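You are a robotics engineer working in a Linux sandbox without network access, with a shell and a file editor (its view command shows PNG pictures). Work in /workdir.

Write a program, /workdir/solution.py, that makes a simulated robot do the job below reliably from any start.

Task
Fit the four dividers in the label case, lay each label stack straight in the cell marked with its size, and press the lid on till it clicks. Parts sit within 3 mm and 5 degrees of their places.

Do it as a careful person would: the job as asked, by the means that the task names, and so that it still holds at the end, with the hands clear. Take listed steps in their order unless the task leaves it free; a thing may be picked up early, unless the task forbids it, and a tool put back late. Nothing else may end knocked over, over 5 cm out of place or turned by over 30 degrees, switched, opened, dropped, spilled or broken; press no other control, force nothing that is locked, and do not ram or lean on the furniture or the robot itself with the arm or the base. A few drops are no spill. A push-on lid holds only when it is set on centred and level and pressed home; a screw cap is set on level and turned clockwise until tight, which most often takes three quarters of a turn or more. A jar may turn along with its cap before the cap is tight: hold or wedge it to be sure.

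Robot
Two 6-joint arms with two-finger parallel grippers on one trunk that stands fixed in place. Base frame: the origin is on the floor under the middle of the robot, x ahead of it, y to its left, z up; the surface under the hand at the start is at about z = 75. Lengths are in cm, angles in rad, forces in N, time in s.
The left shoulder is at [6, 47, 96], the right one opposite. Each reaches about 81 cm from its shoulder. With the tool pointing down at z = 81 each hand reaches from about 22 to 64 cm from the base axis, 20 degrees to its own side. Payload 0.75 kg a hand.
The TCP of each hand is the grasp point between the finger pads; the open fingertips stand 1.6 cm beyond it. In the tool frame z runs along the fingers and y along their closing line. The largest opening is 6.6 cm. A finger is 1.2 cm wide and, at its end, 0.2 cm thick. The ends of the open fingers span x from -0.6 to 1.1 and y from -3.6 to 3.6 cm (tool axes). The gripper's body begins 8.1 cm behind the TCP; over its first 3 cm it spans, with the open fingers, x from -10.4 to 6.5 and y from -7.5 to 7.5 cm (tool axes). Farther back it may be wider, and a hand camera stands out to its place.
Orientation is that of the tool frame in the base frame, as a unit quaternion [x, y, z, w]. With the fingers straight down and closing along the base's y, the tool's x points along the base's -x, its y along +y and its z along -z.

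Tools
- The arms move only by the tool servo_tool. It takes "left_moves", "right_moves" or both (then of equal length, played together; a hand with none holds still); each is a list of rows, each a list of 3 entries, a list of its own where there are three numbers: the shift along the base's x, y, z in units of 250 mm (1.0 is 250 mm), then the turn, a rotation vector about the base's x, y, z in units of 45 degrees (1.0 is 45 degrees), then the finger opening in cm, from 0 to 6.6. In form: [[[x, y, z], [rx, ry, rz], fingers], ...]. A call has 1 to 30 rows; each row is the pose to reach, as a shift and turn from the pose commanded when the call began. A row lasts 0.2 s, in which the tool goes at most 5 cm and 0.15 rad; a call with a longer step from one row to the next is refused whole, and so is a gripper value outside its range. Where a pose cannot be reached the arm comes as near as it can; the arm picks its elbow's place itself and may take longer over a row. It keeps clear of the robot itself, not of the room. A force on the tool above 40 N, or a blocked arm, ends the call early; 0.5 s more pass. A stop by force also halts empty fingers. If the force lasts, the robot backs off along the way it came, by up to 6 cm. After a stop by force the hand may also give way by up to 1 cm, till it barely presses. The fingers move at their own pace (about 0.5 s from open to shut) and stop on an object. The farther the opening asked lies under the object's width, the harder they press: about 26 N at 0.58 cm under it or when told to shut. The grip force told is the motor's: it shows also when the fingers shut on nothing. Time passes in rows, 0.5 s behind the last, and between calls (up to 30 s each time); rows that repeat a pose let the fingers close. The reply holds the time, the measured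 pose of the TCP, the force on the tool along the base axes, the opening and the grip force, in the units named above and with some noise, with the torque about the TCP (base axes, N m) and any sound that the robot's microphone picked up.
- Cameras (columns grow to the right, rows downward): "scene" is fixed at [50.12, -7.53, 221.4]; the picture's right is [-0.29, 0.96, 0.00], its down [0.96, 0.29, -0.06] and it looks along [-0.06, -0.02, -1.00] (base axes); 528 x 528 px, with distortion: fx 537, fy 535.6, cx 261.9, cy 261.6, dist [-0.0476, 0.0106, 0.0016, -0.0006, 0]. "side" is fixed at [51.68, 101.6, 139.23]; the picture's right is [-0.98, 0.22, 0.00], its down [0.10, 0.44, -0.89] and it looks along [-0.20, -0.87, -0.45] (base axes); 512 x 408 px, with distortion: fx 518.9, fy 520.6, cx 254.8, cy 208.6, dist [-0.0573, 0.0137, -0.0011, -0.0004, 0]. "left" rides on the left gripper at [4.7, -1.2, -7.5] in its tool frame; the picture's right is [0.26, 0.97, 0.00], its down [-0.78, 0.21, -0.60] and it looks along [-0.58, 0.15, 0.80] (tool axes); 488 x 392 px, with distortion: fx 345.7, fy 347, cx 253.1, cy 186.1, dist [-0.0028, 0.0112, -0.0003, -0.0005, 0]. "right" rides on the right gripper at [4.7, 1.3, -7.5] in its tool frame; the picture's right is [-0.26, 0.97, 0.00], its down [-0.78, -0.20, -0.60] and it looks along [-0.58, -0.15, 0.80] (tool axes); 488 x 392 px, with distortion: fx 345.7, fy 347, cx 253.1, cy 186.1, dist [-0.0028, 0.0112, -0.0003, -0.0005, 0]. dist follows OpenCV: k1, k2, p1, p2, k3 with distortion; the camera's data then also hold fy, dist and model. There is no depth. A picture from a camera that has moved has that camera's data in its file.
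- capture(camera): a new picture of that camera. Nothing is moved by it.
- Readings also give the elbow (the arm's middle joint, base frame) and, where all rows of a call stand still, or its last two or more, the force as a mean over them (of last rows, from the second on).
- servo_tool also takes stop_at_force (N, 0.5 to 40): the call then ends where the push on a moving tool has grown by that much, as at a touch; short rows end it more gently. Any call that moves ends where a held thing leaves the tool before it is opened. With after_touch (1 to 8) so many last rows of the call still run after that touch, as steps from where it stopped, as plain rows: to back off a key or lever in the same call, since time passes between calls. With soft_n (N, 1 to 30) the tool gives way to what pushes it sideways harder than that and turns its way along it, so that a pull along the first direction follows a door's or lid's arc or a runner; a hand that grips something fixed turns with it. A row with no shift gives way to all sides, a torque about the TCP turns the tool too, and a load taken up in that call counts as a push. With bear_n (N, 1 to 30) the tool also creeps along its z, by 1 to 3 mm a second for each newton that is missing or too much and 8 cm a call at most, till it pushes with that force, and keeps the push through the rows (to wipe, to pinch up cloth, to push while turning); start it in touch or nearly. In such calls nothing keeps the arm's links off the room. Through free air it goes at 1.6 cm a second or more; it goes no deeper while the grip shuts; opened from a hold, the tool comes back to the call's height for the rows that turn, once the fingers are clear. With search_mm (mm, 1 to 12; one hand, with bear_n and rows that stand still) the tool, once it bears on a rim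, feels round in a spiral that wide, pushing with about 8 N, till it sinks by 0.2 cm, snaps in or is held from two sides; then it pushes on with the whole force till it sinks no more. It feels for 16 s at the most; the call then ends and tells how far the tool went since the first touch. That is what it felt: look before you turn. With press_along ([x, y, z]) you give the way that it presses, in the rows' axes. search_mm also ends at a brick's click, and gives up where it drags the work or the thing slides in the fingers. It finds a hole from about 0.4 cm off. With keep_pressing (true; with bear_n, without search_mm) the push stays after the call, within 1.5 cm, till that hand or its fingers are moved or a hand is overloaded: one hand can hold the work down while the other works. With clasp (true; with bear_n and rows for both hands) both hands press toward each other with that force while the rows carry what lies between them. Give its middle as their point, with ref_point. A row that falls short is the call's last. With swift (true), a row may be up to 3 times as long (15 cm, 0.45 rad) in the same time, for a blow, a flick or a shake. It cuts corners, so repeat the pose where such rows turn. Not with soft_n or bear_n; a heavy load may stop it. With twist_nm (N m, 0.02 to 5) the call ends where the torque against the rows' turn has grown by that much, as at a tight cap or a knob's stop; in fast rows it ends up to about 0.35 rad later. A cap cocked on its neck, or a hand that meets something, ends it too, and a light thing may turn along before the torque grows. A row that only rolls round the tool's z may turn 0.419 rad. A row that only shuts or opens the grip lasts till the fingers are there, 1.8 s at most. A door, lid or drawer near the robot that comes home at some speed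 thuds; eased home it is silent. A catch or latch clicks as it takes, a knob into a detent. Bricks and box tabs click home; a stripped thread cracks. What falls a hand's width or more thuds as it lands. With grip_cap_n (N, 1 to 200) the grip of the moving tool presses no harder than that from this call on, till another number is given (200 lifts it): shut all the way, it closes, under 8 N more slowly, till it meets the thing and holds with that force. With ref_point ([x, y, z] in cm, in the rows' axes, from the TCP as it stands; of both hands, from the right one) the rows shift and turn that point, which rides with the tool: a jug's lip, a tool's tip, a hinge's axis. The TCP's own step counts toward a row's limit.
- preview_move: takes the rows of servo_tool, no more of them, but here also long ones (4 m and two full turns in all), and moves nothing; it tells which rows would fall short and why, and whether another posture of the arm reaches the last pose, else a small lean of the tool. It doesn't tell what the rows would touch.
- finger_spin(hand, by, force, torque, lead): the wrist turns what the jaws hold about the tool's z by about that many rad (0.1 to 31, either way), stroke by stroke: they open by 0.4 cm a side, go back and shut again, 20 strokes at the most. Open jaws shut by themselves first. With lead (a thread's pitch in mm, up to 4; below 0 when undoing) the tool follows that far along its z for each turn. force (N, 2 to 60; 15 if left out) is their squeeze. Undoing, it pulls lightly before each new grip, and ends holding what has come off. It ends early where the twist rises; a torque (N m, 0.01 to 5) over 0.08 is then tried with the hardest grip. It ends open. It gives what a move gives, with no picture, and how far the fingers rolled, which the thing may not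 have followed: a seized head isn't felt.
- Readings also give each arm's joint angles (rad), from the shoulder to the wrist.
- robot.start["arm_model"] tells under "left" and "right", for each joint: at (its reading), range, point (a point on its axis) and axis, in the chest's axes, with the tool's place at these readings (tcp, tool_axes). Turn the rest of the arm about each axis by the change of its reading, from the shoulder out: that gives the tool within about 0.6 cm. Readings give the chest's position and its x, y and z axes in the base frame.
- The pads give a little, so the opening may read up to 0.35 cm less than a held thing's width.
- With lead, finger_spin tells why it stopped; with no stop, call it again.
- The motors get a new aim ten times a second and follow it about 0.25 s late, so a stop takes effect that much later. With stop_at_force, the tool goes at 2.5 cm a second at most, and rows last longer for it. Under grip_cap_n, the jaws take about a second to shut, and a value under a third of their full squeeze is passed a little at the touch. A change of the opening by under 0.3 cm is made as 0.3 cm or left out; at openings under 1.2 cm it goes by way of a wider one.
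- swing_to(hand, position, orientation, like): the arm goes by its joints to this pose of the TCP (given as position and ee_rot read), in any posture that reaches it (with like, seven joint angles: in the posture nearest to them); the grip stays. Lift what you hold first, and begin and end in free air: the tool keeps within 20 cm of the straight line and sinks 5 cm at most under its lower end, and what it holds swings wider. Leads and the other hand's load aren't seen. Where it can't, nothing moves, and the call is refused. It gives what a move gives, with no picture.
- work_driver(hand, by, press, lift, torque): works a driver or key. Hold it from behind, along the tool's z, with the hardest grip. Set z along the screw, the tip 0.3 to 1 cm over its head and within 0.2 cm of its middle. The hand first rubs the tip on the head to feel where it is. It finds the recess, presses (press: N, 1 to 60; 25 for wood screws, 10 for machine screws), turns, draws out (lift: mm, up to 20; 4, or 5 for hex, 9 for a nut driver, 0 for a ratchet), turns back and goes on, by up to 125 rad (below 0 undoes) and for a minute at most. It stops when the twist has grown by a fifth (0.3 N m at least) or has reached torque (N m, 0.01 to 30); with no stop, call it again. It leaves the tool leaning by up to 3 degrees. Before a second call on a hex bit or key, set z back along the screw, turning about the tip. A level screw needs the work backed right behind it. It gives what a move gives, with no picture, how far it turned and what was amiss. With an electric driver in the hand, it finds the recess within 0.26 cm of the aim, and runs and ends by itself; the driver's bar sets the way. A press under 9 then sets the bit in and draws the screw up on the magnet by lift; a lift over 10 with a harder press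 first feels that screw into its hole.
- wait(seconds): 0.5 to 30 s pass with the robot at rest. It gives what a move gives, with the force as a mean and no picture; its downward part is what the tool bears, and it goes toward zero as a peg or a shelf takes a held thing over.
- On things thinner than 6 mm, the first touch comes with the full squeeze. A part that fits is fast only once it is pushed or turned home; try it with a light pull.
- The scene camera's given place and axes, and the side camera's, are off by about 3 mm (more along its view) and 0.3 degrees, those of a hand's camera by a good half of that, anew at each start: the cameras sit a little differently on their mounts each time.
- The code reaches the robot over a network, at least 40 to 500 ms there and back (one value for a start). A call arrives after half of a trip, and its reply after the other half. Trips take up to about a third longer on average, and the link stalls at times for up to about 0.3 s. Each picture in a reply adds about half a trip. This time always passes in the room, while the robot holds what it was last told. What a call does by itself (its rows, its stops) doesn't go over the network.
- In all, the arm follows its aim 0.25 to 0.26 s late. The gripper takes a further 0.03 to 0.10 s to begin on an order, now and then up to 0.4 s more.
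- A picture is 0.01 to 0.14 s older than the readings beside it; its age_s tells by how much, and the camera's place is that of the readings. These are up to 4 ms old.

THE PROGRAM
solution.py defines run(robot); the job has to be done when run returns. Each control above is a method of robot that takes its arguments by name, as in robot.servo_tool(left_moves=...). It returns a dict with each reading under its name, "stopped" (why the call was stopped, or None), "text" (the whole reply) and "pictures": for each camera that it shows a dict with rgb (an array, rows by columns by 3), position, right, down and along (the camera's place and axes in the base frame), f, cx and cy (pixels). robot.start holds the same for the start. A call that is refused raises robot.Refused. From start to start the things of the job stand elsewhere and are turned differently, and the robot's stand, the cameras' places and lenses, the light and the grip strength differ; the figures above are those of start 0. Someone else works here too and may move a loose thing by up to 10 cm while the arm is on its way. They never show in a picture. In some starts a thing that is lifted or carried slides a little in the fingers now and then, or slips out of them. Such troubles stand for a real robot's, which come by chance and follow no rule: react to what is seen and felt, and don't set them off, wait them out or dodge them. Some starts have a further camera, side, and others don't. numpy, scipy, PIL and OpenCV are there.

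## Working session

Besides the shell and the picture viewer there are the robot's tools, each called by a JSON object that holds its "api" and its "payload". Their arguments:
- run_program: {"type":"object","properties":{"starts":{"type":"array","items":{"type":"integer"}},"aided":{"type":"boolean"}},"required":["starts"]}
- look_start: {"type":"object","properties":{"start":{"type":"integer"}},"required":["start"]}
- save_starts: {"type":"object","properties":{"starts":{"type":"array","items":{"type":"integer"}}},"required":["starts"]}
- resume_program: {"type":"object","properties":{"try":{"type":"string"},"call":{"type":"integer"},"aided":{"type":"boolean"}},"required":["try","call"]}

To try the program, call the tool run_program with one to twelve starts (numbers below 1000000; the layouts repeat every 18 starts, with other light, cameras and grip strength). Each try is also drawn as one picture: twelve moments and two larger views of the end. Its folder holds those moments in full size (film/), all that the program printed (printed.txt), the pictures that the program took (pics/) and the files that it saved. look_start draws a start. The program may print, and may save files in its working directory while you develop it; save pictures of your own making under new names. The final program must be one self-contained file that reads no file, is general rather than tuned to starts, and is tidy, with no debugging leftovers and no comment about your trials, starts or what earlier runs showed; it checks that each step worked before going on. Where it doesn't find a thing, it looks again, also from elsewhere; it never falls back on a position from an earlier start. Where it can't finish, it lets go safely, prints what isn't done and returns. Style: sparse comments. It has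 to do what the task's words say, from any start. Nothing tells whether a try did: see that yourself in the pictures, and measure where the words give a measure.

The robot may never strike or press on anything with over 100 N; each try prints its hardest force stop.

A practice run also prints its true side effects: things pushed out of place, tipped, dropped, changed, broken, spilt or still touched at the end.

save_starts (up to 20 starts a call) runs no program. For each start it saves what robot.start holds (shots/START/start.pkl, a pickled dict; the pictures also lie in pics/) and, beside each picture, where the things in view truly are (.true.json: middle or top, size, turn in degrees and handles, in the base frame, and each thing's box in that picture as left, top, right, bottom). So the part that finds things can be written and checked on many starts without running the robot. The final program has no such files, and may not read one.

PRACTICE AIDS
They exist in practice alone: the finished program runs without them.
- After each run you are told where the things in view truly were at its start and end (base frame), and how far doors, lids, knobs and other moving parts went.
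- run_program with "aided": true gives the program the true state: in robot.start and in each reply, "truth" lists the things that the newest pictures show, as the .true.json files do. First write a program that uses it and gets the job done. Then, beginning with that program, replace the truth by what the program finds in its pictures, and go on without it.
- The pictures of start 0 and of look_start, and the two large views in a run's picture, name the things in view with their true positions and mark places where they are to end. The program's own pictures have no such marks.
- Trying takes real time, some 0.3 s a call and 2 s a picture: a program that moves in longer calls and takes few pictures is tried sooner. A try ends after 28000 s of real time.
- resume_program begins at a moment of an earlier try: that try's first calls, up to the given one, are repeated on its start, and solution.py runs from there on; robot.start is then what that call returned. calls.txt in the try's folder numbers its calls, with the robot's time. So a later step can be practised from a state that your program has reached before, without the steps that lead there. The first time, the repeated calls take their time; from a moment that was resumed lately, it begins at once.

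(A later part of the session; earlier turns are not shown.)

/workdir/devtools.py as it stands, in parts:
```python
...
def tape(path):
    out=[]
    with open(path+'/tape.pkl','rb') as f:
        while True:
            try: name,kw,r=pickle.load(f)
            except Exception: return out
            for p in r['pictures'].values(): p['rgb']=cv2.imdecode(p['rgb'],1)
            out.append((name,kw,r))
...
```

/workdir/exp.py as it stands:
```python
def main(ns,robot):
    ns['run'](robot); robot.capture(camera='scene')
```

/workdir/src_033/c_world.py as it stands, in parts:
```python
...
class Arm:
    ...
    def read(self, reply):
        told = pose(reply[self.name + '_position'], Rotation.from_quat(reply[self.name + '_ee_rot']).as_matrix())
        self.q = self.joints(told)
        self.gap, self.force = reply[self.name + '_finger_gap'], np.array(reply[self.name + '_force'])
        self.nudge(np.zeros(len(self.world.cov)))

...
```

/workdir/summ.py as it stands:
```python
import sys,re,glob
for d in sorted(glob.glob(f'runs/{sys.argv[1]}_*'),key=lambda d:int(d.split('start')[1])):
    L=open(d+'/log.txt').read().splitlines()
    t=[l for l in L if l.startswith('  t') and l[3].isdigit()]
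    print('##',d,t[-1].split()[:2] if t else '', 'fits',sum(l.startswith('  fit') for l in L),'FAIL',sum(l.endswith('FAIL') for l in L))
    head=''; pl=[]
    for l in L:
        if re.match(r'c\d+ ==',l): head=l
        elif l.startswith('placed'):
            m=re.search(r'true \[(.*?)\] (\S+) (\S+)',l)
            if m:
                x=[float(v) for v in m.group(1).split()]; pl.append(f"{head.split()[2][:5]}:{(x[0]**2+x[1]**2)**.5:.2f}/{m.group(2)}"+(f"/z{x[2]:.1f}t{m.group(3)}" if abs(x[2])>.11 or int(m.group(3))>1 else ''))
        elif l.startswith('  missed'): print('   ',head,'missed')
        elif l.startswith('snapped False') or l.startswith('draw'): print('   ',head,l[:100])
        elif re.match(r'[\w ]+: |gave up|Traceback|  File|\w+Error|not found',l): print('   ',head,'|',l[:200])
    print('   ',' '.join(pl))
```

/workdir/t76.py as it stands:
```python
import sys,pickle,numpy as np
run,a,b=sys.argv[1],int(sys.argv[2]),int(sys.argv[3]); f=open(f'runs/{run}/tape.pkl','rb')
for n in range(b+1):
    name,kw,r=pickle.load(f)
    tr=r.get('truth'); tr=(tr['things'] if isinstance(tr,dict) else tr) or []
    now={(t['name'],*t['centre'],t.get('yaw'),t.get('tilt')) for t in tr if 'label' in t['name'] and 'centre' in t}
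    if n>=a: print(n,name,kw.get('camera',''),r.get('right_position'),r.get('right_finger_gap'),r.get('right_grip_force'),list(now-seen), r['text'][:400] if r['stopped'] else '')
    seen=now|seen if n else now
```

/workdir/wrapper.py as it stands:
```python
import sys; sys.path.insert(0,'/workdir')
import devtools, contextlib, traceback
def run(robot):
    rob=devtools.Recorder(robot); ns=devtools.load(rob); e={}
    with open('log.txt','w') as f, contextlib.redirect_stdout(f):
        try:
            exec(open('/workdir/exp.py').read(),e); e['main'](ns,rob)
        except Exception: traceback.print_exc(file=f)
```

{"api": "run_program", "payload": {"starts": [4003,4005,4009,4010]}}

```text
start 4003: the program ran to its end; ended at 663 s after 481 calls; force stops 0; side effects: none; picture: runs/033_start4003/film.png
truly, at the start (base frame, cm): label case middle [50.5, -15.3, 76.5], turned -86.0 degrees; long divider middle [49.1, -30.8, 76.4], turned 1.0 degrees; short divider middle [49.2, -34.3, 76.4], turned 1.0 degrees; long divider middle [49.3, -37.8, 76.4], turned 1.0 degrees; short divider middle [49.3, -41.3, 76.4], turned 1.0 degrees; label stack middle [48.8, 1.3, 76.5], turned -86.0 degrees; label stack middle [42.7, 17.6, 76.5], turned -93.0 degrees; label stack middle [54.9, 9.7, 76.5], turned -92.0 degrees; label stack middle [42.7, 1.4, 76.5], turned -96.0 degrees; label stack middle [54.9, 17.8, 76.5], turned -83.0 degrees; label stack middle [54.9, 1.3, 76.5], turned -94.0 degrees; label stack middle [48.8, 17.6, 76.5], turned -83.0 degrees; label stack middle [42.7, 9.3, 76.5], turned -85.0 degrees; label stack middle [48.8, 9.5, 76.5], turned -90.0 degrees; case lid middle [49.6, -54.9, 77.0], turned -89.0 degrees; label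 stack tray middle [48.8, 9.5, 75.6], turned -90.0 degrees
truly, at the end (base frame, cm): label case middle [49.4, -15.5, 76.5], turned -87.0 degrees; long divider middle [51.9, -15.3, 76.4], turned -87.0 degrees; short divider middle [49.2, -12.4, 76.4], turned 3.0 degrees; long divider middle [46.8, -15.6, 76.4], turned -87.0 degrees; short divider middle [49.6, -18.5, 76.4], turned 3.0 degrees; label stack middle [54.0, -9.1, 76.5], turned -87.0 degrees; label stack middle [54.5, -15.1, 76.5], turned -87.0 degrees; label stack middle [54.9, -21.3, 76.5], turned -87.0 degrees; label stack middle [49.1, -9.3, 76.5], turned -87.0 degrees; label stack middle [49.4, -15.4, 76.5], turned -87.0 degrees; label stack middle [49.7, -21.5, 76.5], turned -87.0 degrees; label stack middle [44.0, -9.6, 76.5], turned -87.0 degrees; label stack middle [44.3, -15.8, 76.5], turned -87.0 degrees; label stack middle [44.6, -21.9, 76.5], turned -87.0 degrees; case lid middle [49.4, -15.5, 79.0], turned -87.0 degrees
6XL: the 6XL is not where it was

start 4005: the program ran to its end; ended at 612 s after 429 calls; force stops 0; side effects: none; picture: runs/033_start4005/film.png
truly, at the start (base frame, cm): label case middle [48.1, -23.0, 76.5], turned -88.0 degrees; long divider middle [45.5, -38.3, 76.4], turned -2.0 degrees; short divider middle [45.3, -41.8, 76.4], turned -2.0 degrees; long divider middle [45.2, -45.3, 76.4], turned -2.0 degrees; short divider middle [45.1, -48.8, 76.4], turned -2.0 degrees; label stack middle [42.5, -3.6, 76.5], turned -84.0 degrees; label stack middle [36.0, 12.5, 76.5], turned -91.0 degrees; label stack middle [48.4, 5.0, 76.5], turned -90.0 degrees; label stack middle [36.4, -3.6, 76.5], turned -95.0 degrees; label stack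 middle [48.2, 13.1, 76.5], turned -81.0 degrees; label stack middle [48.6, -3.4, 76.5], turned -92.0 degrees; label stack middle [42.1, 12.7, 76.5], turned -82.0 degrees; label stack middle [36.2, 4.3, 76.5], turned -84.0 degrees; label stack middle [42.3, 4.6, 76.5], turned -88.0 degrees; case lid middle [44.5, -62.4, 77.0], turned -92.0 degrees; label stack tray middle [42.3, 4.6, 75.6], turned -88.0 degrees
truly, at the end (base frame, cm): label case middle [46.0, -23.3, 76.5], turned -91.0 degrees; long divider middle [48.5, -23.3, 76.4], turned -91.0 degrees; short divider middle [46.1, -20.2, 76.4], turned -1.0 degrees; long divider middle [43.4, -23.2, 76.4], turned -91.0 degrees; short divider middle [45.9, -26.3, 76.4], turned -1.0 degrees; label stack middle [51.1, -17.2, 76.5], turned -91.0 degrees; label stack middle [51.1, -23.3, 76.5], turned -91.0 degrees; label stack middle [50.9, -29.6, 76.5], turned -91.0 degrees; label stack middle [46.1, -17.2, 76.5], turned -91.0 degrees; label stack middle [46.0, -23.3, 76.5], turned -91.0 degrees; label stack middle [45.8, -29.4, 76.5], turned -91.0 degrees; label stack middle [41.0, -17.1, 76.5], turned -91.0 degrees; label stack middle [40.9, -23.2, 76.5], turned -91.0 degrees; label stack middle [40.7, -29.4, 76.5], turned -91.0 degrees; case lid middle [46.0, -23.3, 79.0], turned -91.0 degrees

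start 4009: the program ran to its end; ended at 685 s after 477 calls; force stops 0; side effects: none; picture: runs/033_start4009/film.png
truly, at the start (base frame, cm): label case middle [37.9, -6.8, 76.5], turned -96.0 degrees; long divider middle [37.6, -23.1, 76.4], turned 2.0 degrees; short divider middle [37.7, -26.6, 76.4], turned 2.0 degrees; long divider middle [37.8, -30.1, 76.4], turned 2.0 degrees; short divider middle [37.9, -33.5, 76.4], turned 2.0 degrees; label stack middle [37.2, 11.7, 76.5], turned -85.0 degrees; label stack middle [30.9, 28.0, 76.5], turned -92.0 degrees; label stack middle [43.2, 20.2, 76.5], turned -91.0 degrees; label stack middle [31.1, 11.8, 76.5], turned -96.0 degrees; label stack middle [43.1, 28.3, 76.5], turned -82.0 degrees; label stack middle [43.3, 11.9, 76.5], turned -93.0 degrees; label stack middle [37.0, 28.1, 76.5], turned -83.0 degrees; label stack middle [31.0, 19.7, 76.5], turned -84.0 degrees; label stack middle [37.1, 20.0, 76.5], turned -89.0 degrees; case lid middle [38.4, -47.1, 77.0], turned -88.0 degrees; label stack tray middle [37.1, 20.0, 75.6], turned -89.0 degrees
truly, at the end (base frame, cm): label case middle [40.4, -6.5, 76.5], turned -98.0 degrees; long divider middle [42.9, -6.8, 76.4], turned -98.0 degrees; short divider middle [40.8, -3.4, 76.4], turned -8.0 degrees; long divider middle [37.9, -6.1, 76.4], turned -98.0 degrees; short divider middle [39.9, -9.5, 76.4], turned -8.0 degrees; label stack middle [46.1, -1.2, 76.5], turned -98.0 degrees; label stack middle [45.3, -7.1, 76.5], turned -99.0 degrees; label stack middle [44.5, -13.2, 76.5], turned -98.0 degrees; label stack middle [41.0, -0.6, 76.5], turned -98.0 degrees; label stack middle [40.4, -6.4, 76.5], turned -98.0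 degrees; label stack middle [39.4, -12.4, 76.5], turned -98.0 degrees; label stack middle [36.2, 0.2, 76.5], turned -98.0 degrees; label stack middle [35.2, -5.7, 76.5], turned -98.0 degrees; label stack middle [34.4, -11.7, 76.5], turned -98.0 degrees; case lid middle [40.4, -6.5, 79.0], turned -98.0 degrees; label stack tray middle [37.1, 20.0, 75.6], turned -89.0 degrees
S: it lies askew

start 4010: the program ran to its end; ended at 1051 s after 614 calls; force stops 0; side effects: none; picture: runs/033_start4010/film.png
truly, at the start (base frame, cm): label case middle [52.0, -10.1, 76.5], turned -88.0 degrees; long divider middle [47.4, -27.3, 76.4], turned 5.0 degrees; short divider middle [47.7, -30.8, 76.4], turned 5.0 degrees; long divider middle [48.0, -34.3, 76.4], turned 5.0 degrees; short divider middle [48.3, -37.8, 76.4], turned 5.0 degrees; label stack middle [47.9, 6.3, 76.5], turned -89.0 degrees; label stack middle [42.9, 23.0, 76.5], turned -97.0 degrees; label stack middle [54.6, 14.3, 76.5], turned -95.0 degrees; label stack middle [41.8, 6.9, 76.5], turned -100.0 degrees; label stack middle [55.1, 22.4, 76.5], turned -87.0 degrees; label stack middle [54.0, 6.0, 76.5], turned -97.0 degrees; label stack middle [49.0, 22.6, 76.5], turned -87.0 degrees; label stack middle [42.4, 14.8, 76.5], turned -89.0 degrees; label stack middle [48.5, 14.6, 76.5], turned -94.0 degrees; case lid middle [49.5, -51.3, 77.0], turned -85.0 degrees; label stack tray middle [48.5, 14.5, 75.6], turned -94.0 degrees
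truly, at the end (base frame, cm): label case middle [48.4, -9.6, 76.5], turned -93.0 degrees; long divider middle [51.0, -9.7, 76.4], turned -93.0 degrees; short divider middle [48.5, -6.6, 76.4], turned -2.0 degrees; long divider middle [45.9, -9.5, 76.4], turned -93.0 degrees; short divider middle [48.3, -12.7, 76.4], turned -2.0 degrees; label stack middle [53.8, -3.7, 76.5], turned -93.0 degrees; label stack middle [53.5, -9.7, 76.5], turned -93.0 degrees; label stack middle [53.3, -15.9, 76.5], turned -93.0 degrees; label stack middle [48.7, -3.6, 76.5], turned -92.0 degrees; label stack middle [48.4, -9.5, 76.5], turned -93.0 degrees; label stack middle [48.2, -15.6, 76.5], turned -93.0 degrees; label stack middle [43.6, -3.4, 76.5], turned -92.0 degrees; label stack middle [43.3, -9.4, 76.5], turned -93.0 degrees; label stack middle [43.1, -15.4, 76.5], turned -93.0 degrees; case lid middle [48.4, -9.6, 79.0], turned -92.0 degrees
S: it lies askew
S: it lies askew
S: it lies askew
L: the L is not where it was
```

```bash
cd /workdir; cp solution.py final_033.py; ls runs/033_start4010 runs/033_start4010/film | head -40; ls runs/033_start4010/pics | wc -l; cat t55.py; export OMP_NUM_THREADS=1; python t55.py 030 031 032
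```

```text
runs/033_start4010:
calls.txt
film
film.png
pics
printed.txt
solution.py

runs/033_start4010/film:
00_0s.png
01_34s.png
02_84s.png
03_122s.png
04_174s.png
05_271s.png
06_383s.png
07_567s.png
08_657s.png
09_773s.png
10_938s.png
11_1051s.png
272
import re,glob,sys,numpy as np
np.set_printoptions(precision=3,suppress=True)
rows=[]
for d in sorted(sum([glob.glob(f'runs/{a}_*') for a in sys.argv[1:]],[])):
    head=''
    for l in open(d+'/log.txt'):
        if re.match(r'c\d+ ==',l): head=l.split()[2]
        if l.startswith('  down') and head not in('long','short'):
            dn=[float(v) for v in re.search(r'\[(.*?)\]',l).group(1).split()]
        m=re.match(r'placed \[(.*?)\] true \[(.*?)\]',l)
        if m and head not in('long','short','lid'):
            e=[float(v) for v in m.group(1).split()]; t=[float(v) for v in m.group(2).split()]
            rows.append((head,d,e[0],e[1],t[0],t[1],dn[0],dn[1]))
a=np.array([r[2:] for r in rows]); print(len(a))
print('est',a[:,:2].mean(0),a[:,:2].std(0),'true',a[:,2:4].mean(0),a[:,2:4].std(0),'diff',(a[:,:2]-a[:,2:4]).mean(0),(a[:,:2]-a[:,2:4]).std(0))
print(np.histogram(np.hypot(*a[:,:2].T),[0,.05,.1,.15,.175,.2,.25,.3,1])[0])
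for n in 'S M L XL XXL XXXL 4XL 5XL 6XL'.split():
    b=np.array([r[2:] for r in rows if r[0]==n]); print(n,'est',b[:,:2].mean(0),b[:,:2].std(0),'true',b[:,2:4].mean(0),b[:,2:4].std(0),'down',b[:,4:].mean(0))
238
est [-0.011 -0.003] [0.072 0.05 ] true [-0.018  0.003] [0.085 0.068] diff [ 0.007 -0.006] [0.048 0.046]
[ 66 112  47   7   1   5   0   0]
S est [-0.054 -0.019] [0.084 0.045] true [-0.047 -0.015] [0.099 0.061] down [0.016 0.003]
M est [-0.049  0.021] [0.071 0.041] true [-0.052  0.025] [0.079 0.067] down [-0.013  0.   ]
L est [-0.026  0.003] [0.07  0.044] true [-0.035  0.006] [0.089 0.069] down [0.012 0.001]
XL est [-0.017 -0.025] [0.052 0.053] true [-0.014 -0.017] [0.091 0.056] down [-0.007 -0.019]
XXL est [ 0.012 -0.004] [0.059 0.049] true [0.01  0.005] [0.069 0.066] down [0.011 0.   ]
XXXL est [ 0.027 -0.004] [0.051 0.048] true [ 0.006 -0.008] [0.067 0.064] down [ 0.016 -0.01 ]
4XL est [-0.019  0.028] [0.064 0.048] true [-0.027  0.038] [0.091 0.061] down [-0.015  0.03 ]
5XL est [ 0.01 -0.02] [0.074 0.038] true [ 0.    -0.011] [0.073 0.077] down [-0.005 -0.006]
6XL est [ 0.021 -0.002] [0.059 0.052] true [-0.001  0.004] [0.07  0.069] down [-0.014  0.009]
```

```bash
cd /workdir; cat > chk.py <<'E'
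"""stdin: start  case x y yaw | 4 dividers x y | 9 stacks x y | lid x y z"""
import sys,numpy as np
cells=[(1,1),(1,0),(1,-1),(0,1),(0,0),(0,-1),(-1,1),(-1,0),(-1,-1)]
for l in sys.stdin:
    v=np.array(l.replace('|',' ').split(),float)
    if not len(v): continue
    a=np.radians(v[3]+90); R=np.array([[np.cos(a),-np.sin(a)],[np.sin(a),np.cos(a)]])
    p=(v[4:-1].reshape(-1,2)-v[1:3])@R
    want=np.r_[[(2.55,0),(0,3.05),(-2.55,0),(0,-3.05)],np.multiply(cells,(5.1,6.1)),[(0,0)]]
    e=np.linalg.norm(p-want,axis=1)
    print(int(v[0]),'dividers %.2f stacks %.2f (#%d) lid %.2f z %.1f'%(e[:4].max(),e[4:13].max(),e[4:13].argmax(),e[13],v[-1]))
E
python chk.py <<'E'
4003 49.4 -15.5 -87 51.9 -15.3 49.2 -12.4 46.8 -15.6 49.6 -18.5 54.0 -9.1 54.5 -15.1 54.9 -21.3 49.1 -9.3 49.4 -15.4 49.7 -21.5 44.0 -9.6 44.3 -15.8 44.6 -21.9 49.4 -15.5 79
4005 46.0 -23.3 -91 48.5 -23.3 46.1 -20.2 43.4 -23.2 45.9 -26.3 51.1 -17.2 51.1 -23.3 50.9 -29.6 46.1 -17.2 46.0 -23.3 45.8 -29.4 41.0 -17.1 40.9 -23.2 40.7 -29.4 46.0 -23.3 79
4009 40.4 -6.5 -98 42.9 -6.8 40.8 -3.4 37.9 -6.1 39.9 -9.5 46.1 -1.2 45.3 -7.1 44.5 -13.2 41.0 -0.6 40.4 -6.4 39.4 -12.4 36.2 0.2 35.2 -5.7 34.4 -11.7 40.4 -6.5 79
4010 48.4 -9.6 -93 51.0 -9.7 48.5 -6.6 45.9 -9.5 48.3 -12.7 53.8 -3.7 53.5 -9.7 53.3 -15.9 48.7 -3.6 48.4 -9.5 48.2 -15.6 43.6 -3.4 43.3 -9.4 43.1 -15.4 48.4 -9.6 79
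E
cat t52.py | head -50
```

```text
4003 dividers 0.08 stacks 0.18 (#0) lid 0.00 z 79.0
4005 dividers 0.07 stacks 0.15 (#2) lid 0.00 z 79.0
4009 dividers 0.08 stacks 0.29 (#3) lid 0.00 z 79.0
4010 dividers 0.08 stacks 0.17 (#1) lid 0.00 z 79.0
# least distance between the two hands along the recorded commands
import devtools,numpy as np,sys,glob,pickle,itertools
from scipy.spatial.distance import cdist
ns=devtools.load(None,'/tmp/fits'); globals().update({k:v for k,v in ns.items() if not k.startswith('__')})
pts=[]
for rg in (((-3.5,3.5),(-7.5,7.5),(-12,-6)),((-10.4,6.5),(-2.8,2.8),(-14,-7.5)),((-4,4),(-4,4),(-24,-10)),((-1,1),(-3.6,3.6),(-6,1.7))):
    pts+=list(itertools.product(*[np.linspace(a,b,int((b-a)/2.5)+2) for a,b in rg]))
pts=np.array(pts)
def P(r,n): return pose(r[n+'_position'],Rotation.from_quat(r[n+'_ee_rot']).as_matrix())
for d in sorted(glob.glob(f'runs/{sys.argv[1]}*')):
    res=[]; f=open(d+'/tape.pkl','rb'); n=-1
    while True:
        try: name,kw,r=pickle.load(f)
        except Exception: break
        n+=1
        if name=='servo_tool':
            T={s:P(last,s) for s in ('left','right')}; m=len(kw.get('left_moves') or kw.get('right_moves')); best=(99,0)
            for k in list(range(0,m,2))+[m-1]:
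                U={s:shifted(T[s],np.r_[np.array(kw[s+'_moves'][k][0])*25,np.array(kw[s+'_moves'][k][1])*np.pi/4]) if s+'_moves' in kw else T[s] for s in T}
                if np.linalg.norm(U['left'][:3,3]-U['right'][:3,3])<35: best=min(best,(cdist(apply(U['left'],pts),apply(U['right'],pts)).min(),k))
            res.append((round(best[0],1),n,f'{best[1]}/{m}',len([k for k in kw if 'moves' in k])))
        if 'left_position' in r: last=r
    print(d[5:],sorted(res)[:5],flush=True)
```

```bash
cd /workdir; cat > t77.py <<'E'
import glob,re,sys,pickle,numpy as np
np.set_printoptions(precision=2,suppress=True,linewidth=200)
ORDER='S M L XL XXL XXXL 4XL 5XL 6XL'.split(); cells=np.array([(1,1),(1,0),(1,-1),(0,1),(0,0),(0,-1),(-1,1),(-1,0),(-1,-1)])*(5.1,6.1)
def things(r):
    tr=r.get('truth'); return (tr['things'] if isinstance(tr,dict) else tr) if tr else []
def load(d):
    f=open(d+'/tape.pkl','rb'); T=[]
    while True:
        try: n,k,r=pickle.load(f)
        except Exception: return T
        T.append((n,k,things(r)))
def state(tr):
    c=[t for t in tr if t['name']=='label case']
    if not c: return None
    c=c[0]; a=np.radians(c['yaw']+90); R=np.array([[np.cos(a),-np.sin(a)],[np.sin(a),np.cos(a)]]); out={}
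    for t in tr:
        if t['name']=='label stack' and t['centre'][2]<76.65:
            p=(np.array(t['centre'][:2])-c['centre'][:2])@R; k=np.linalg.norm(p-cells,axis=1).argmin()
            if np.linalg.norm(p-cells[k])<1.5: out[k]=(np.array(t['centre'][:2]),p-cells[k])
    return np.r_[c['centre'][:2],c['yaw']],out
for d in sorted(sum([glob.glob(f'runs/{a}_*') for a in sys.argv[1:]],[])):
    heads=[(int(a),b) for a,b in re.findall(r'c(\d+) == (\S+)',open(d+'/log.txt').read())]
    if heads[-1][1]!='lid': continue
    T=load(d); ev=[]; prev=None
    for i,(n,k,tr) in enumerate(T):
        s=state(tr); h=[b for a,b in heads if a<i]
        if not s or not h or h[-1] not in ORDER: continue
        if prev:
            dc=s[0]-prev[0]
            if abs(dc[:2]).max()>.15: ev.append(f'c{i}({h[-1]}) case {dc}')
            for j in s[1]:
                if j in prev[1] and ORDER[j]!=h[-1] and abs(s[1][j][0]-prev[1][j][0]-dc[:2]).max()>.15: ev.append(f'c{i}({h[-1]}) {ORDER[j]} {s[1][j][0]-prev[1][j][0]}')
        prev=(s[0],{**(prev[1] if prev and not abs(s[0]-prev[0]).any() else {}),**s[1]})
    print(d[5:],*ev,flush=True)
E
export OMP_NUM_THREADS=1; python t77.py 030 031 032 | cut -c1-420
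```

```text
030_start3013
030_start3014
030_start3018 c224(S) case [0.2 0.1 0. ]
030_start3019
030_start3020 c335(6XL) case [-0.2 -0.1 -1. ]
030_start3021
030_start3023
030_start3024
030_start3025
030_start3026
030_start3027
031_start3031
031_start3035 c247(S) case [0.3 0.  0. ]
031_start3038
031_start3040
032_start3029 c343(S) case [ 0.2  0.  -1. ]
032_start3041
032_start3042 c383(M) case [0.3 0.  0. ]
032_start3043
032_start3044
032_start3045
032_start3046
032_start3047
032_start3048
032_start3058 c274(S) case [0.2 0.  0. ]
```

```bash
cd /workdir; ls runs/033_start4009/pics | tail -64 | tr '\n' ' '; echo; cat runs/033_start4009/pics/$(ls runs/033_start4009/pics | grep right.json | tail -1); echo; sed -n '200,215p' runs/033_start4009/calls.txt | cut -c1-200; python t76.py 032_start3058 270 277 | cut -c1-200;  python t76.py 032_start3042 379 385 | cut -c1-200; python t76.py 031_start3035 243 249 | cut -c1-200
```

```text
379_right.json 379_right.png 381_left.json 381_left.png 383_left.json 383_left.png 389_left.json 389_left.png 394_right.json 394_right.png 396_right.json 396_right.png 403_right.json 403_right.png 406_right.json 406_right.png 412_right.json 412_right.png 414_left.json 414_left.png 416_left.json 416_left.png 423_left.json 423_left.png 428_right.json 428_right.png 430_right.json 430_right.png 438_right.json 438_right.png 440_right.json 440_right.png 451_right.json 451_right.png 453_left.json 453_left.png 455_left.json 455_left.png 461_left.json 461_left.png 464_left.json 464_left.png 472_left.json 472_left.png 474_left.json 474_left.png 476_left.json 476_left.png 483_left.json 483_left.png 486_left.json 486_left.png 495_left.json 495_left.png 497_right.json 497_right.png 499_right.json 499_right.png 505_left.json 505_left.png 507_left.json 507_left.png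 509_left.json 509_left.png 
{"position": [39.17, -42.02, 88.15], "right": [0.9904, -0.1386, -0.0078], "down": [-0.1037, -0.776, 0.6221], "along": [-0.0922, -0.6153, -0.7829], "f": 345.7, "cx": 253.1, "cy": 186.1, "fy": 347.0, "dist": [-0.0028, 0.0112, -0.0003, -0.0005, 0], "model": "radial", "age_s": 0.021}
200 314.0 s servo_tool
201 315.1 s servo_tool
202 316.3 s servo_tool
203 318.0 s servo_tool
204 319.1 s servo_tool
205 319.4 s capture
206 321.7 s servo_tool
207 321.9 s capture
208 323.7 s servo_tool
209 323.9 s capture
210 325.3 s servo_tool
211 326.4 s servo_tool
212 328.2 s servo_tool
213 329.9 s servo_tool
214 332.0 s servo_tool
215 332.2 s capture
270 servo_tool  [54.34, -6.97, 79.22] 2.64 13.0 [('label stack', 53.9, -5.5, 77.1, -94.0, 1)] 
271 servo_tool  [54.34, -6.98, 79.07] 2.64 13.1 [('label stack', 53.9, -5.5, 76.9, -94.0, 1)] 
272 servo_tool  [54.32, -6.99, 79.03] 2.64 12.9 [] 
273 servo_tool  [54.34, -6.86, 78.97] 2.64 13.4 [('label stack', 53.9, -5.4, 76.8, -94.0, 1)] 
274 servo_tool  [54.24, -6.9, 78.93] 3.04 0.1 [('label stack', 49.0, -5.0, 76.5, -94.0, 0), ('label stack', 54.0, -5.3, 76.5, -94.0, 0)] 
275 servo_tool  [54.38, -6.86, 81.53] 3.04 0.1 [('label stack', 54.0, -5.3, 76.5, -95.0, 0)] 
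276 servo_tool  [54.49, -6.79, 84.47] 6.6 0.1 [] 
277 capture right None None None [] 
379 servo_tool  [50.4, -12.65, 78.56] 2.65 11.5 [('label stack', 50.3, -11.8, 76.7, -90.0, 1)] 
380 servo_tool  [50.53, -12.55, 78.53] 2.65 11.9 [('label stack', 50.5, -11.6, 76.6, -91.0, 1)] 
381 servo_tool  [50.23, -12.57, 78.47] 2.65 11.7 [('label stack', 50.2, -11.7, 76.6, -90.0, 1)] 
382 servo_tool  [50.59, -12.47, 78.49] 2.65 11.5 [('label stack', 50.5, -11.5, 76.6, -91.0, 1)] 
383 servo_tool  [50.6, -12.49, 78.48] 3.05 0.1 [('label stack', 50.7, -11.5, 76.5, -91.0, 0), ('label stack', 50.6, -17.8, 76.5, -90.0, 0), ('label case', 45.6, -11.6, 76.5, -90.0, 0), ('label stack',
384 servo_tool  [50.68, -12.38, 81.36] 3.05 0.1 [] 
385 servo_tool  [50.7, -12.32, 84.4] 6.6 0.0 [] 
243 servo_tool  [54.01, -7.19, 77.94] 2.65 12.7 [('label stack', 54.5, -6.5, 76.6, -99.0, 0)] 
244 servo_tool  [54.0, -7.11, 77.9] 2.65 12.6 [('label stack', 54.5, -6.4, 76.6, -99.0, 0)] 
245 servo_tool  [54.18, -7.05, 77.93] 2.65 12.0 [('label stack', 54.7, -6.3, 76.6, -99.0, 1)] 
246 servo_tool  [54.19, -7.06, 77.88] 2.65 12.6 [('label stack', 54.8, -6.4, 76.6, -99.0, 0)] 
247 servo_tool  [54.2, -7.17, 77.8] 3.04 0.0 [('label stack', 54.9, -6.4, 76.5, -99.0, 0), ('label case', 49.0, -11.6, 76.5, -99.0, 0), ('label stack', 49.7, -5.5, 76.5, -99.0, 0)] 
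248 servo_tool  [54.29, -7.23, 80.37] 3.04 0.2 [('label stack', 54.7, -6.3, 76.5, -100.0, 0)] 
249 servo_tool  [54.41, -7.04, 83.33] 6.6 0.0 [] 
```

```bash
cd /workdir; cp wrapper.py solution.py; diff -r src src_033 && echo same
```

```text
same
```

{"api": "run_program", "payload": {"starts": [4009,4010], "aided": true}}

```text
start 4009: the program ran to its end; ended at 672 s after 465 calls; force stops 0; side effects: none; picture: runs/034_start4009/film.png
truly, at the start (base frame, cm): label case middle [37.9, -6.8, 76.5], turned -96.0 degrees; long divider middle [37.6, -23.1, 76.4], turned 2.0 degrees; short divider middle [37.7, -26.6, 76.4], turned 2.0 degrees; long divider middle [37.8, -30.1, 76.4], turned 2.0 degrees; short divider middle [37.9, -33.5, 76.4], turned 2.0 degrees; label stack middle [37.2, 11.7, 76.5], turned -85.0 degrees; label stack middle [30.9, 28.0, 76.5], turned -92.0 degrees; label stack middle [43.2, 20.2, 76.5], turned -91.0 degrees; label stack middle [31.1, 11.8, 76.5], turned -96.0 degrees; label stack middle [43.1, 28.3, 76.5], turned -82.0 degrees; label stack middle [43.3, 11.9, 76.5], turned -93.0 degrees; label stack middle [37.0, 28.1, 76.5], turned -83.0 degrees; label stack middle [31.0, 19.7, 76.5], turned -84.0 degrees; label stack middle [37.1, 20.0, 76.5], turned -89.0 degrees; case lid middle [38.4, -47.1, 77.0], turned -88.0 degrees; label stack tray middle [37.1, 20.0, 75.6], turned -89.0 degrees
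truly, at the end (base frame, cm): label case middle [40.0, -6.1, 76.5], turned -98.0 degrees; long divider middle [42.6, -6.5, 76.4], turned -98.0 degrees; short divider middle [40.4, -3.1, 76.4], turned -8.0 degrees; long divider middle [37.5, -5.8, 76.4], turned -98.0 degrees; short divider middle [39.6, -9.2, 76.4], turned -8.0 degrees; label stack middle [45.9, -0.8, 76.5], turned -98.0 degrees; label stack middle [45.0, -6.8, 76.5], turned -98.0 degrees; label stack middle [44.2, -12.9, 76.5], turned -98.0 degrees; label stack middle [40.7, -0.2, 76.5], turned -98.0 degrees; label stack middle [40.0, -6.2, 76.5], turned -98.0 degrees; label stack middle [39.1, -12.2, 76.5], turned -98.0 degrees; label stack middle [35.7, 0.5, 76.5], turned -98.0 degrees; label stack middle [34.9, -5.4, 76.5], turned -97.0 degrees; label stack middle [34.1, -11.6, 76.5], turned -98.0 degrees; case lid middle [40.0, -6.1, 79.0], turned -98.0 degrees; label stack tray middle [37.1, 20.0, 75.6], turned -89.0 degrees

start 4010: the program ran to its end; ended at 864 s after 524 calls; force stops 0; side effects: none; picture: runs/034_start4010/film.png
truly, at the start (base frame, cm): label case middle [52.0, -10.1, 76.5], turned -88.0 degrees; long divider middle [47.4, -27.3, 76.4], turned 5.0 degrees; short divider middle [47.7, -30.8, 76.4], turned 5.0 degrees; long divider middle [48.0, -34.3, 76.4], turned 5.0 degrees; short divider middle [48.3, -37.8, 76.4], turned 5.0 degrees; label stack middle [47.9, 6.3, 76.5], turned -89.0 degrees; label stack middle [42.9, 23.0, 76.5], turned -97.0 degrees; label stack middle [54.6, 14.3, 76.5], turned -95.0 degrees; label stack middle [41.8, 6.9, 76.5], turned -100.0 degrees; label stack middle [55.1, 22.4, 76.5], turned -87.0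 degrees; label stack middle [54.0, 6.0, 76.5], turned -97.0 degrees; label stack middle [49.0, 22.6, 76.5], turned -87.0 degrees; label stack middle [42.4, 14.8, 76.5], turned -89.0 degrees; label stack middle [48.5, 14.6, 76.5], turned -94.0 degrees; case lid middle [49.5, -51.3, 77.0], turned -85.0 degrees; label stack tray middle [48.5, 14.5, 75.6], turned -94.0 degrees
truly, at the end (base frame, cm): label case middle [47.7, -10.5, 76.5], turned -90.0 degrees; long divider middle [50.3, -10.5, 76.4], turned -90.0 degrees; short divider middle [47.7, -7.4, 76.4], turned 0.0 degrees; long divider middle [45.2, -10.5, 76.4], turned -90.0 degrees; short divider middle [47.7, -13.6, 76.4], turned 0.0 degrees; label stack middle [52.8, -4.3, 76.5], turned -90.0 degrees; label stack middle [52.8, -10.3, 76.5], turned -90.0 degrees; label stack middle [52.9, -16.5, 76.5], turned -90.0 degrees; label stack middle [47.6, -4.4, 76.5], turned -90.0 degrees; label stack middle [47.7, -10.5, 76.5], turned -90.0 degrees; label stack middle [47.7, -16.5, 76.5], turned -90.0 degrees; label stack middle [42.6, -4.4, 76.5], turned -90.0 degrees; label stack middle [42.5, -10.4, 76.5], turned -90.0 degrees; label stack middle [42.7, -16.6, 76.5], turned -90.0 degrees; case lid middle [47.7, -10.5, 79.0], turned -90.0 degrees
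```

```bash
cd /workdir; export OMP_NUM_THREADS=1; python summ.py 034; sed -n '/== XL 0/,/== 5XL 0/p' runs/034_start4009/log.txt | grep -E "==|rel|down|placed|trim" | head -30;  sed -n '/== S 0/,/== 5XL 0/p' runs/034_start4010/log.txt | grep -E "==|rel|down|placed|trim|pass|:" | head -30
```

```text
## runs/034_start4009 ['t672', 'c464'] fits 164 FAIL 5
    c199 == S 0 | S: it lies askew
    XL:0.07/-1 S:0.20/1 S:0.07/0 5XL:0.11/1 6XL:0.12/0 XXXL:0.07/0 L:0.05/0 M:0.12/0 4XL:0.11/0 XXL:0.00/0 lid:0.00/0
## runs/034_start4010 ['t863', 'c523'] fits 174 FAIL 3
    c15 == long divider 0 draw -2.5
    c113 == short divider 0 missed
    XL:0.10/0 S:0.00/0 5XL:0.10/0 6XL:0.10/0 XXXL:0.00/0 L:0.10/0 M:0.14/0 4XL:0.10/0 XXL:0.00/0 lid:0.00/0
c178 == XL 0
  rel [-1.98 -4.22  4.6   0.45  0.31  0.1 ] true [-2.03 -4.33  4.6 ] 0 1
  rel [ 0.15 -0.15  2.99 -0.37  0.   -0.09] true [ 0.19 -0.23  3.  ] 0 0
    trim 0 [-0.    0.02] 0.15
  down [-0.04  0.02  0.12  0.29  0.32 -0.15] 0.12
placed [-0.02 -0.04  0.    0.01  0.   -0.09] true [-0.04 -0.06  0.  ] -1 0
c199 == S 0
  rel [-1.85 -4.64  4.6   0.69 -0.   -0.06] true [-1.85 -4.69  4.6 ] 0 0
  rel [-0.07  0.04  2.93  0.05  0.15 -0.09] true [-0.   -0.03  2.9 ] 0 1
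    trim 3 [-0.08 -0.04] -0.32
  down [ 0.06 -0.08 -0.01 -0.06 -0.32  0.32] 0.29
placed [-0.18 -0.04  0.01  0.   -0.    0.48] true [-0.19 -0.06  0.  ] 1 0
c225 == S 1
  rel [-0.03  0.18  5.54  0.05 -0.04 -0.14] true [-0.04  0.27  5.5 ] 0 0
  rel [-0.04  0.03  3.06  0.04  0.21 -0.16] true [-0.01  0.07  3.1 ] 0 0
    trim 3 [0.01 0.02] -0.12
  down [ 0.02 -0.03  0.18 -0.31  0.08  0.12] 0.12
placed [ 0.03  0.03 -0.   -0.   -0.    0.01] true [-0.01  0.07  0.  ] 0 0
c251 == 5XL 0
c227 == S 0
pass left 42.44 [90.  0. 10.] 0.0
  rel [ 0.07  0.14  5.83  0.59 -0.11 -0.04] true [0.1 0.1 5.8] 0 1
  rel [-0.16  0.04  3.02  0.07  0.21 -0.09] true [-0.2  0.   3. ] 0 0
    trim 0 [-0.01 -0.03] -0.15
  down [-0.03 -0.01  0.44 -0.23  0.02  0.15] 0.36
placed [0.02 0.03 0.01 0.   0.   0.1 ] true [0. 0. 0.] 0 0
c260 == 5XL 0
```

```bash
cd /workdir && ls && wc -l src/*.py final_033.py && diff -r src src_033 && echo same
```

```text
__pycache__
build.py
chk.py
dev.py
devtools.py
dry.py
e1.py
e2.py
e3.py
e4.py
e5.py
e6.py
ed.py
ent.py
exp.py
exp1.py
exp_div.py
exp_full.py
exp_ov.py
exp_pv.py
fake.py
final.py
final_033.py
hist.py
kin.py
m1.png
mont.py
o.txt
o1.txt
o2.txt
pert.py
pics
plot.py
replay.py
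runs
sc.py
sheet.py
shots
slip.py
solution.py
src
src_027
src_028
src_029
src_030
src_031
src_032
src_033
src_ctx3
src_ctx4
src_ctx5
src_ctx6
src_ctx8
src_ctx9
start0
summ.py
t1.pkl
t1.py
t10.py
t11.py
t12.py
t13.pkl
t13.py
t14.py
t15.py
t16.py
t17.pkl
t17.py
t18.py
t19.py
t2.py
t20.py
t21.pkl
t21.py
t22.py
t23.pkl
t23.py
t24.py
t25.pkl
t25.py
t26.py
t27.pkl
t27.py
t28.py
t29.py
t29_a.txt
t3.py
t30.py
t31.py
t32.pkl
t32.py
t33.pkl
t33.py
t33.txt
t34.py
t35.py
t36.py
t37.py
t38.py
t39.py
t4.pkl
t4.py
t40.py
t41.py
t42.py
t43.py
t44.py
t45.pkl
t45.py
t46.py
t47.py
t48.py
t49.py
t5.py
t50.py
t51.py
t52.py
t53.py
t54.py
t55.py
t56.py
t57.py
t58.py
t59.pkl
t59.py
t6.py
t60.py
t61.py
t62.py
t63.py
t64.py
t65.py
t66.py
t67.py
t68.pkl
t68.py
t69.pkl
t69.py
t7.py
t70.py
t71.py
t72.pkl
t72.py
t73.py
t74.py
t75.py
t76.py
t77.py
t8.py
t9.py
v_glare.png
v_st.png
vis.py
viz
wrapper.py
   232 src/a_base.py
   176 src/b_see.py
   377 src/c_world.py
   288 src/d_job.py
   440 src/e_steps.py
  1476 final_033.py
  2989 total
same
```

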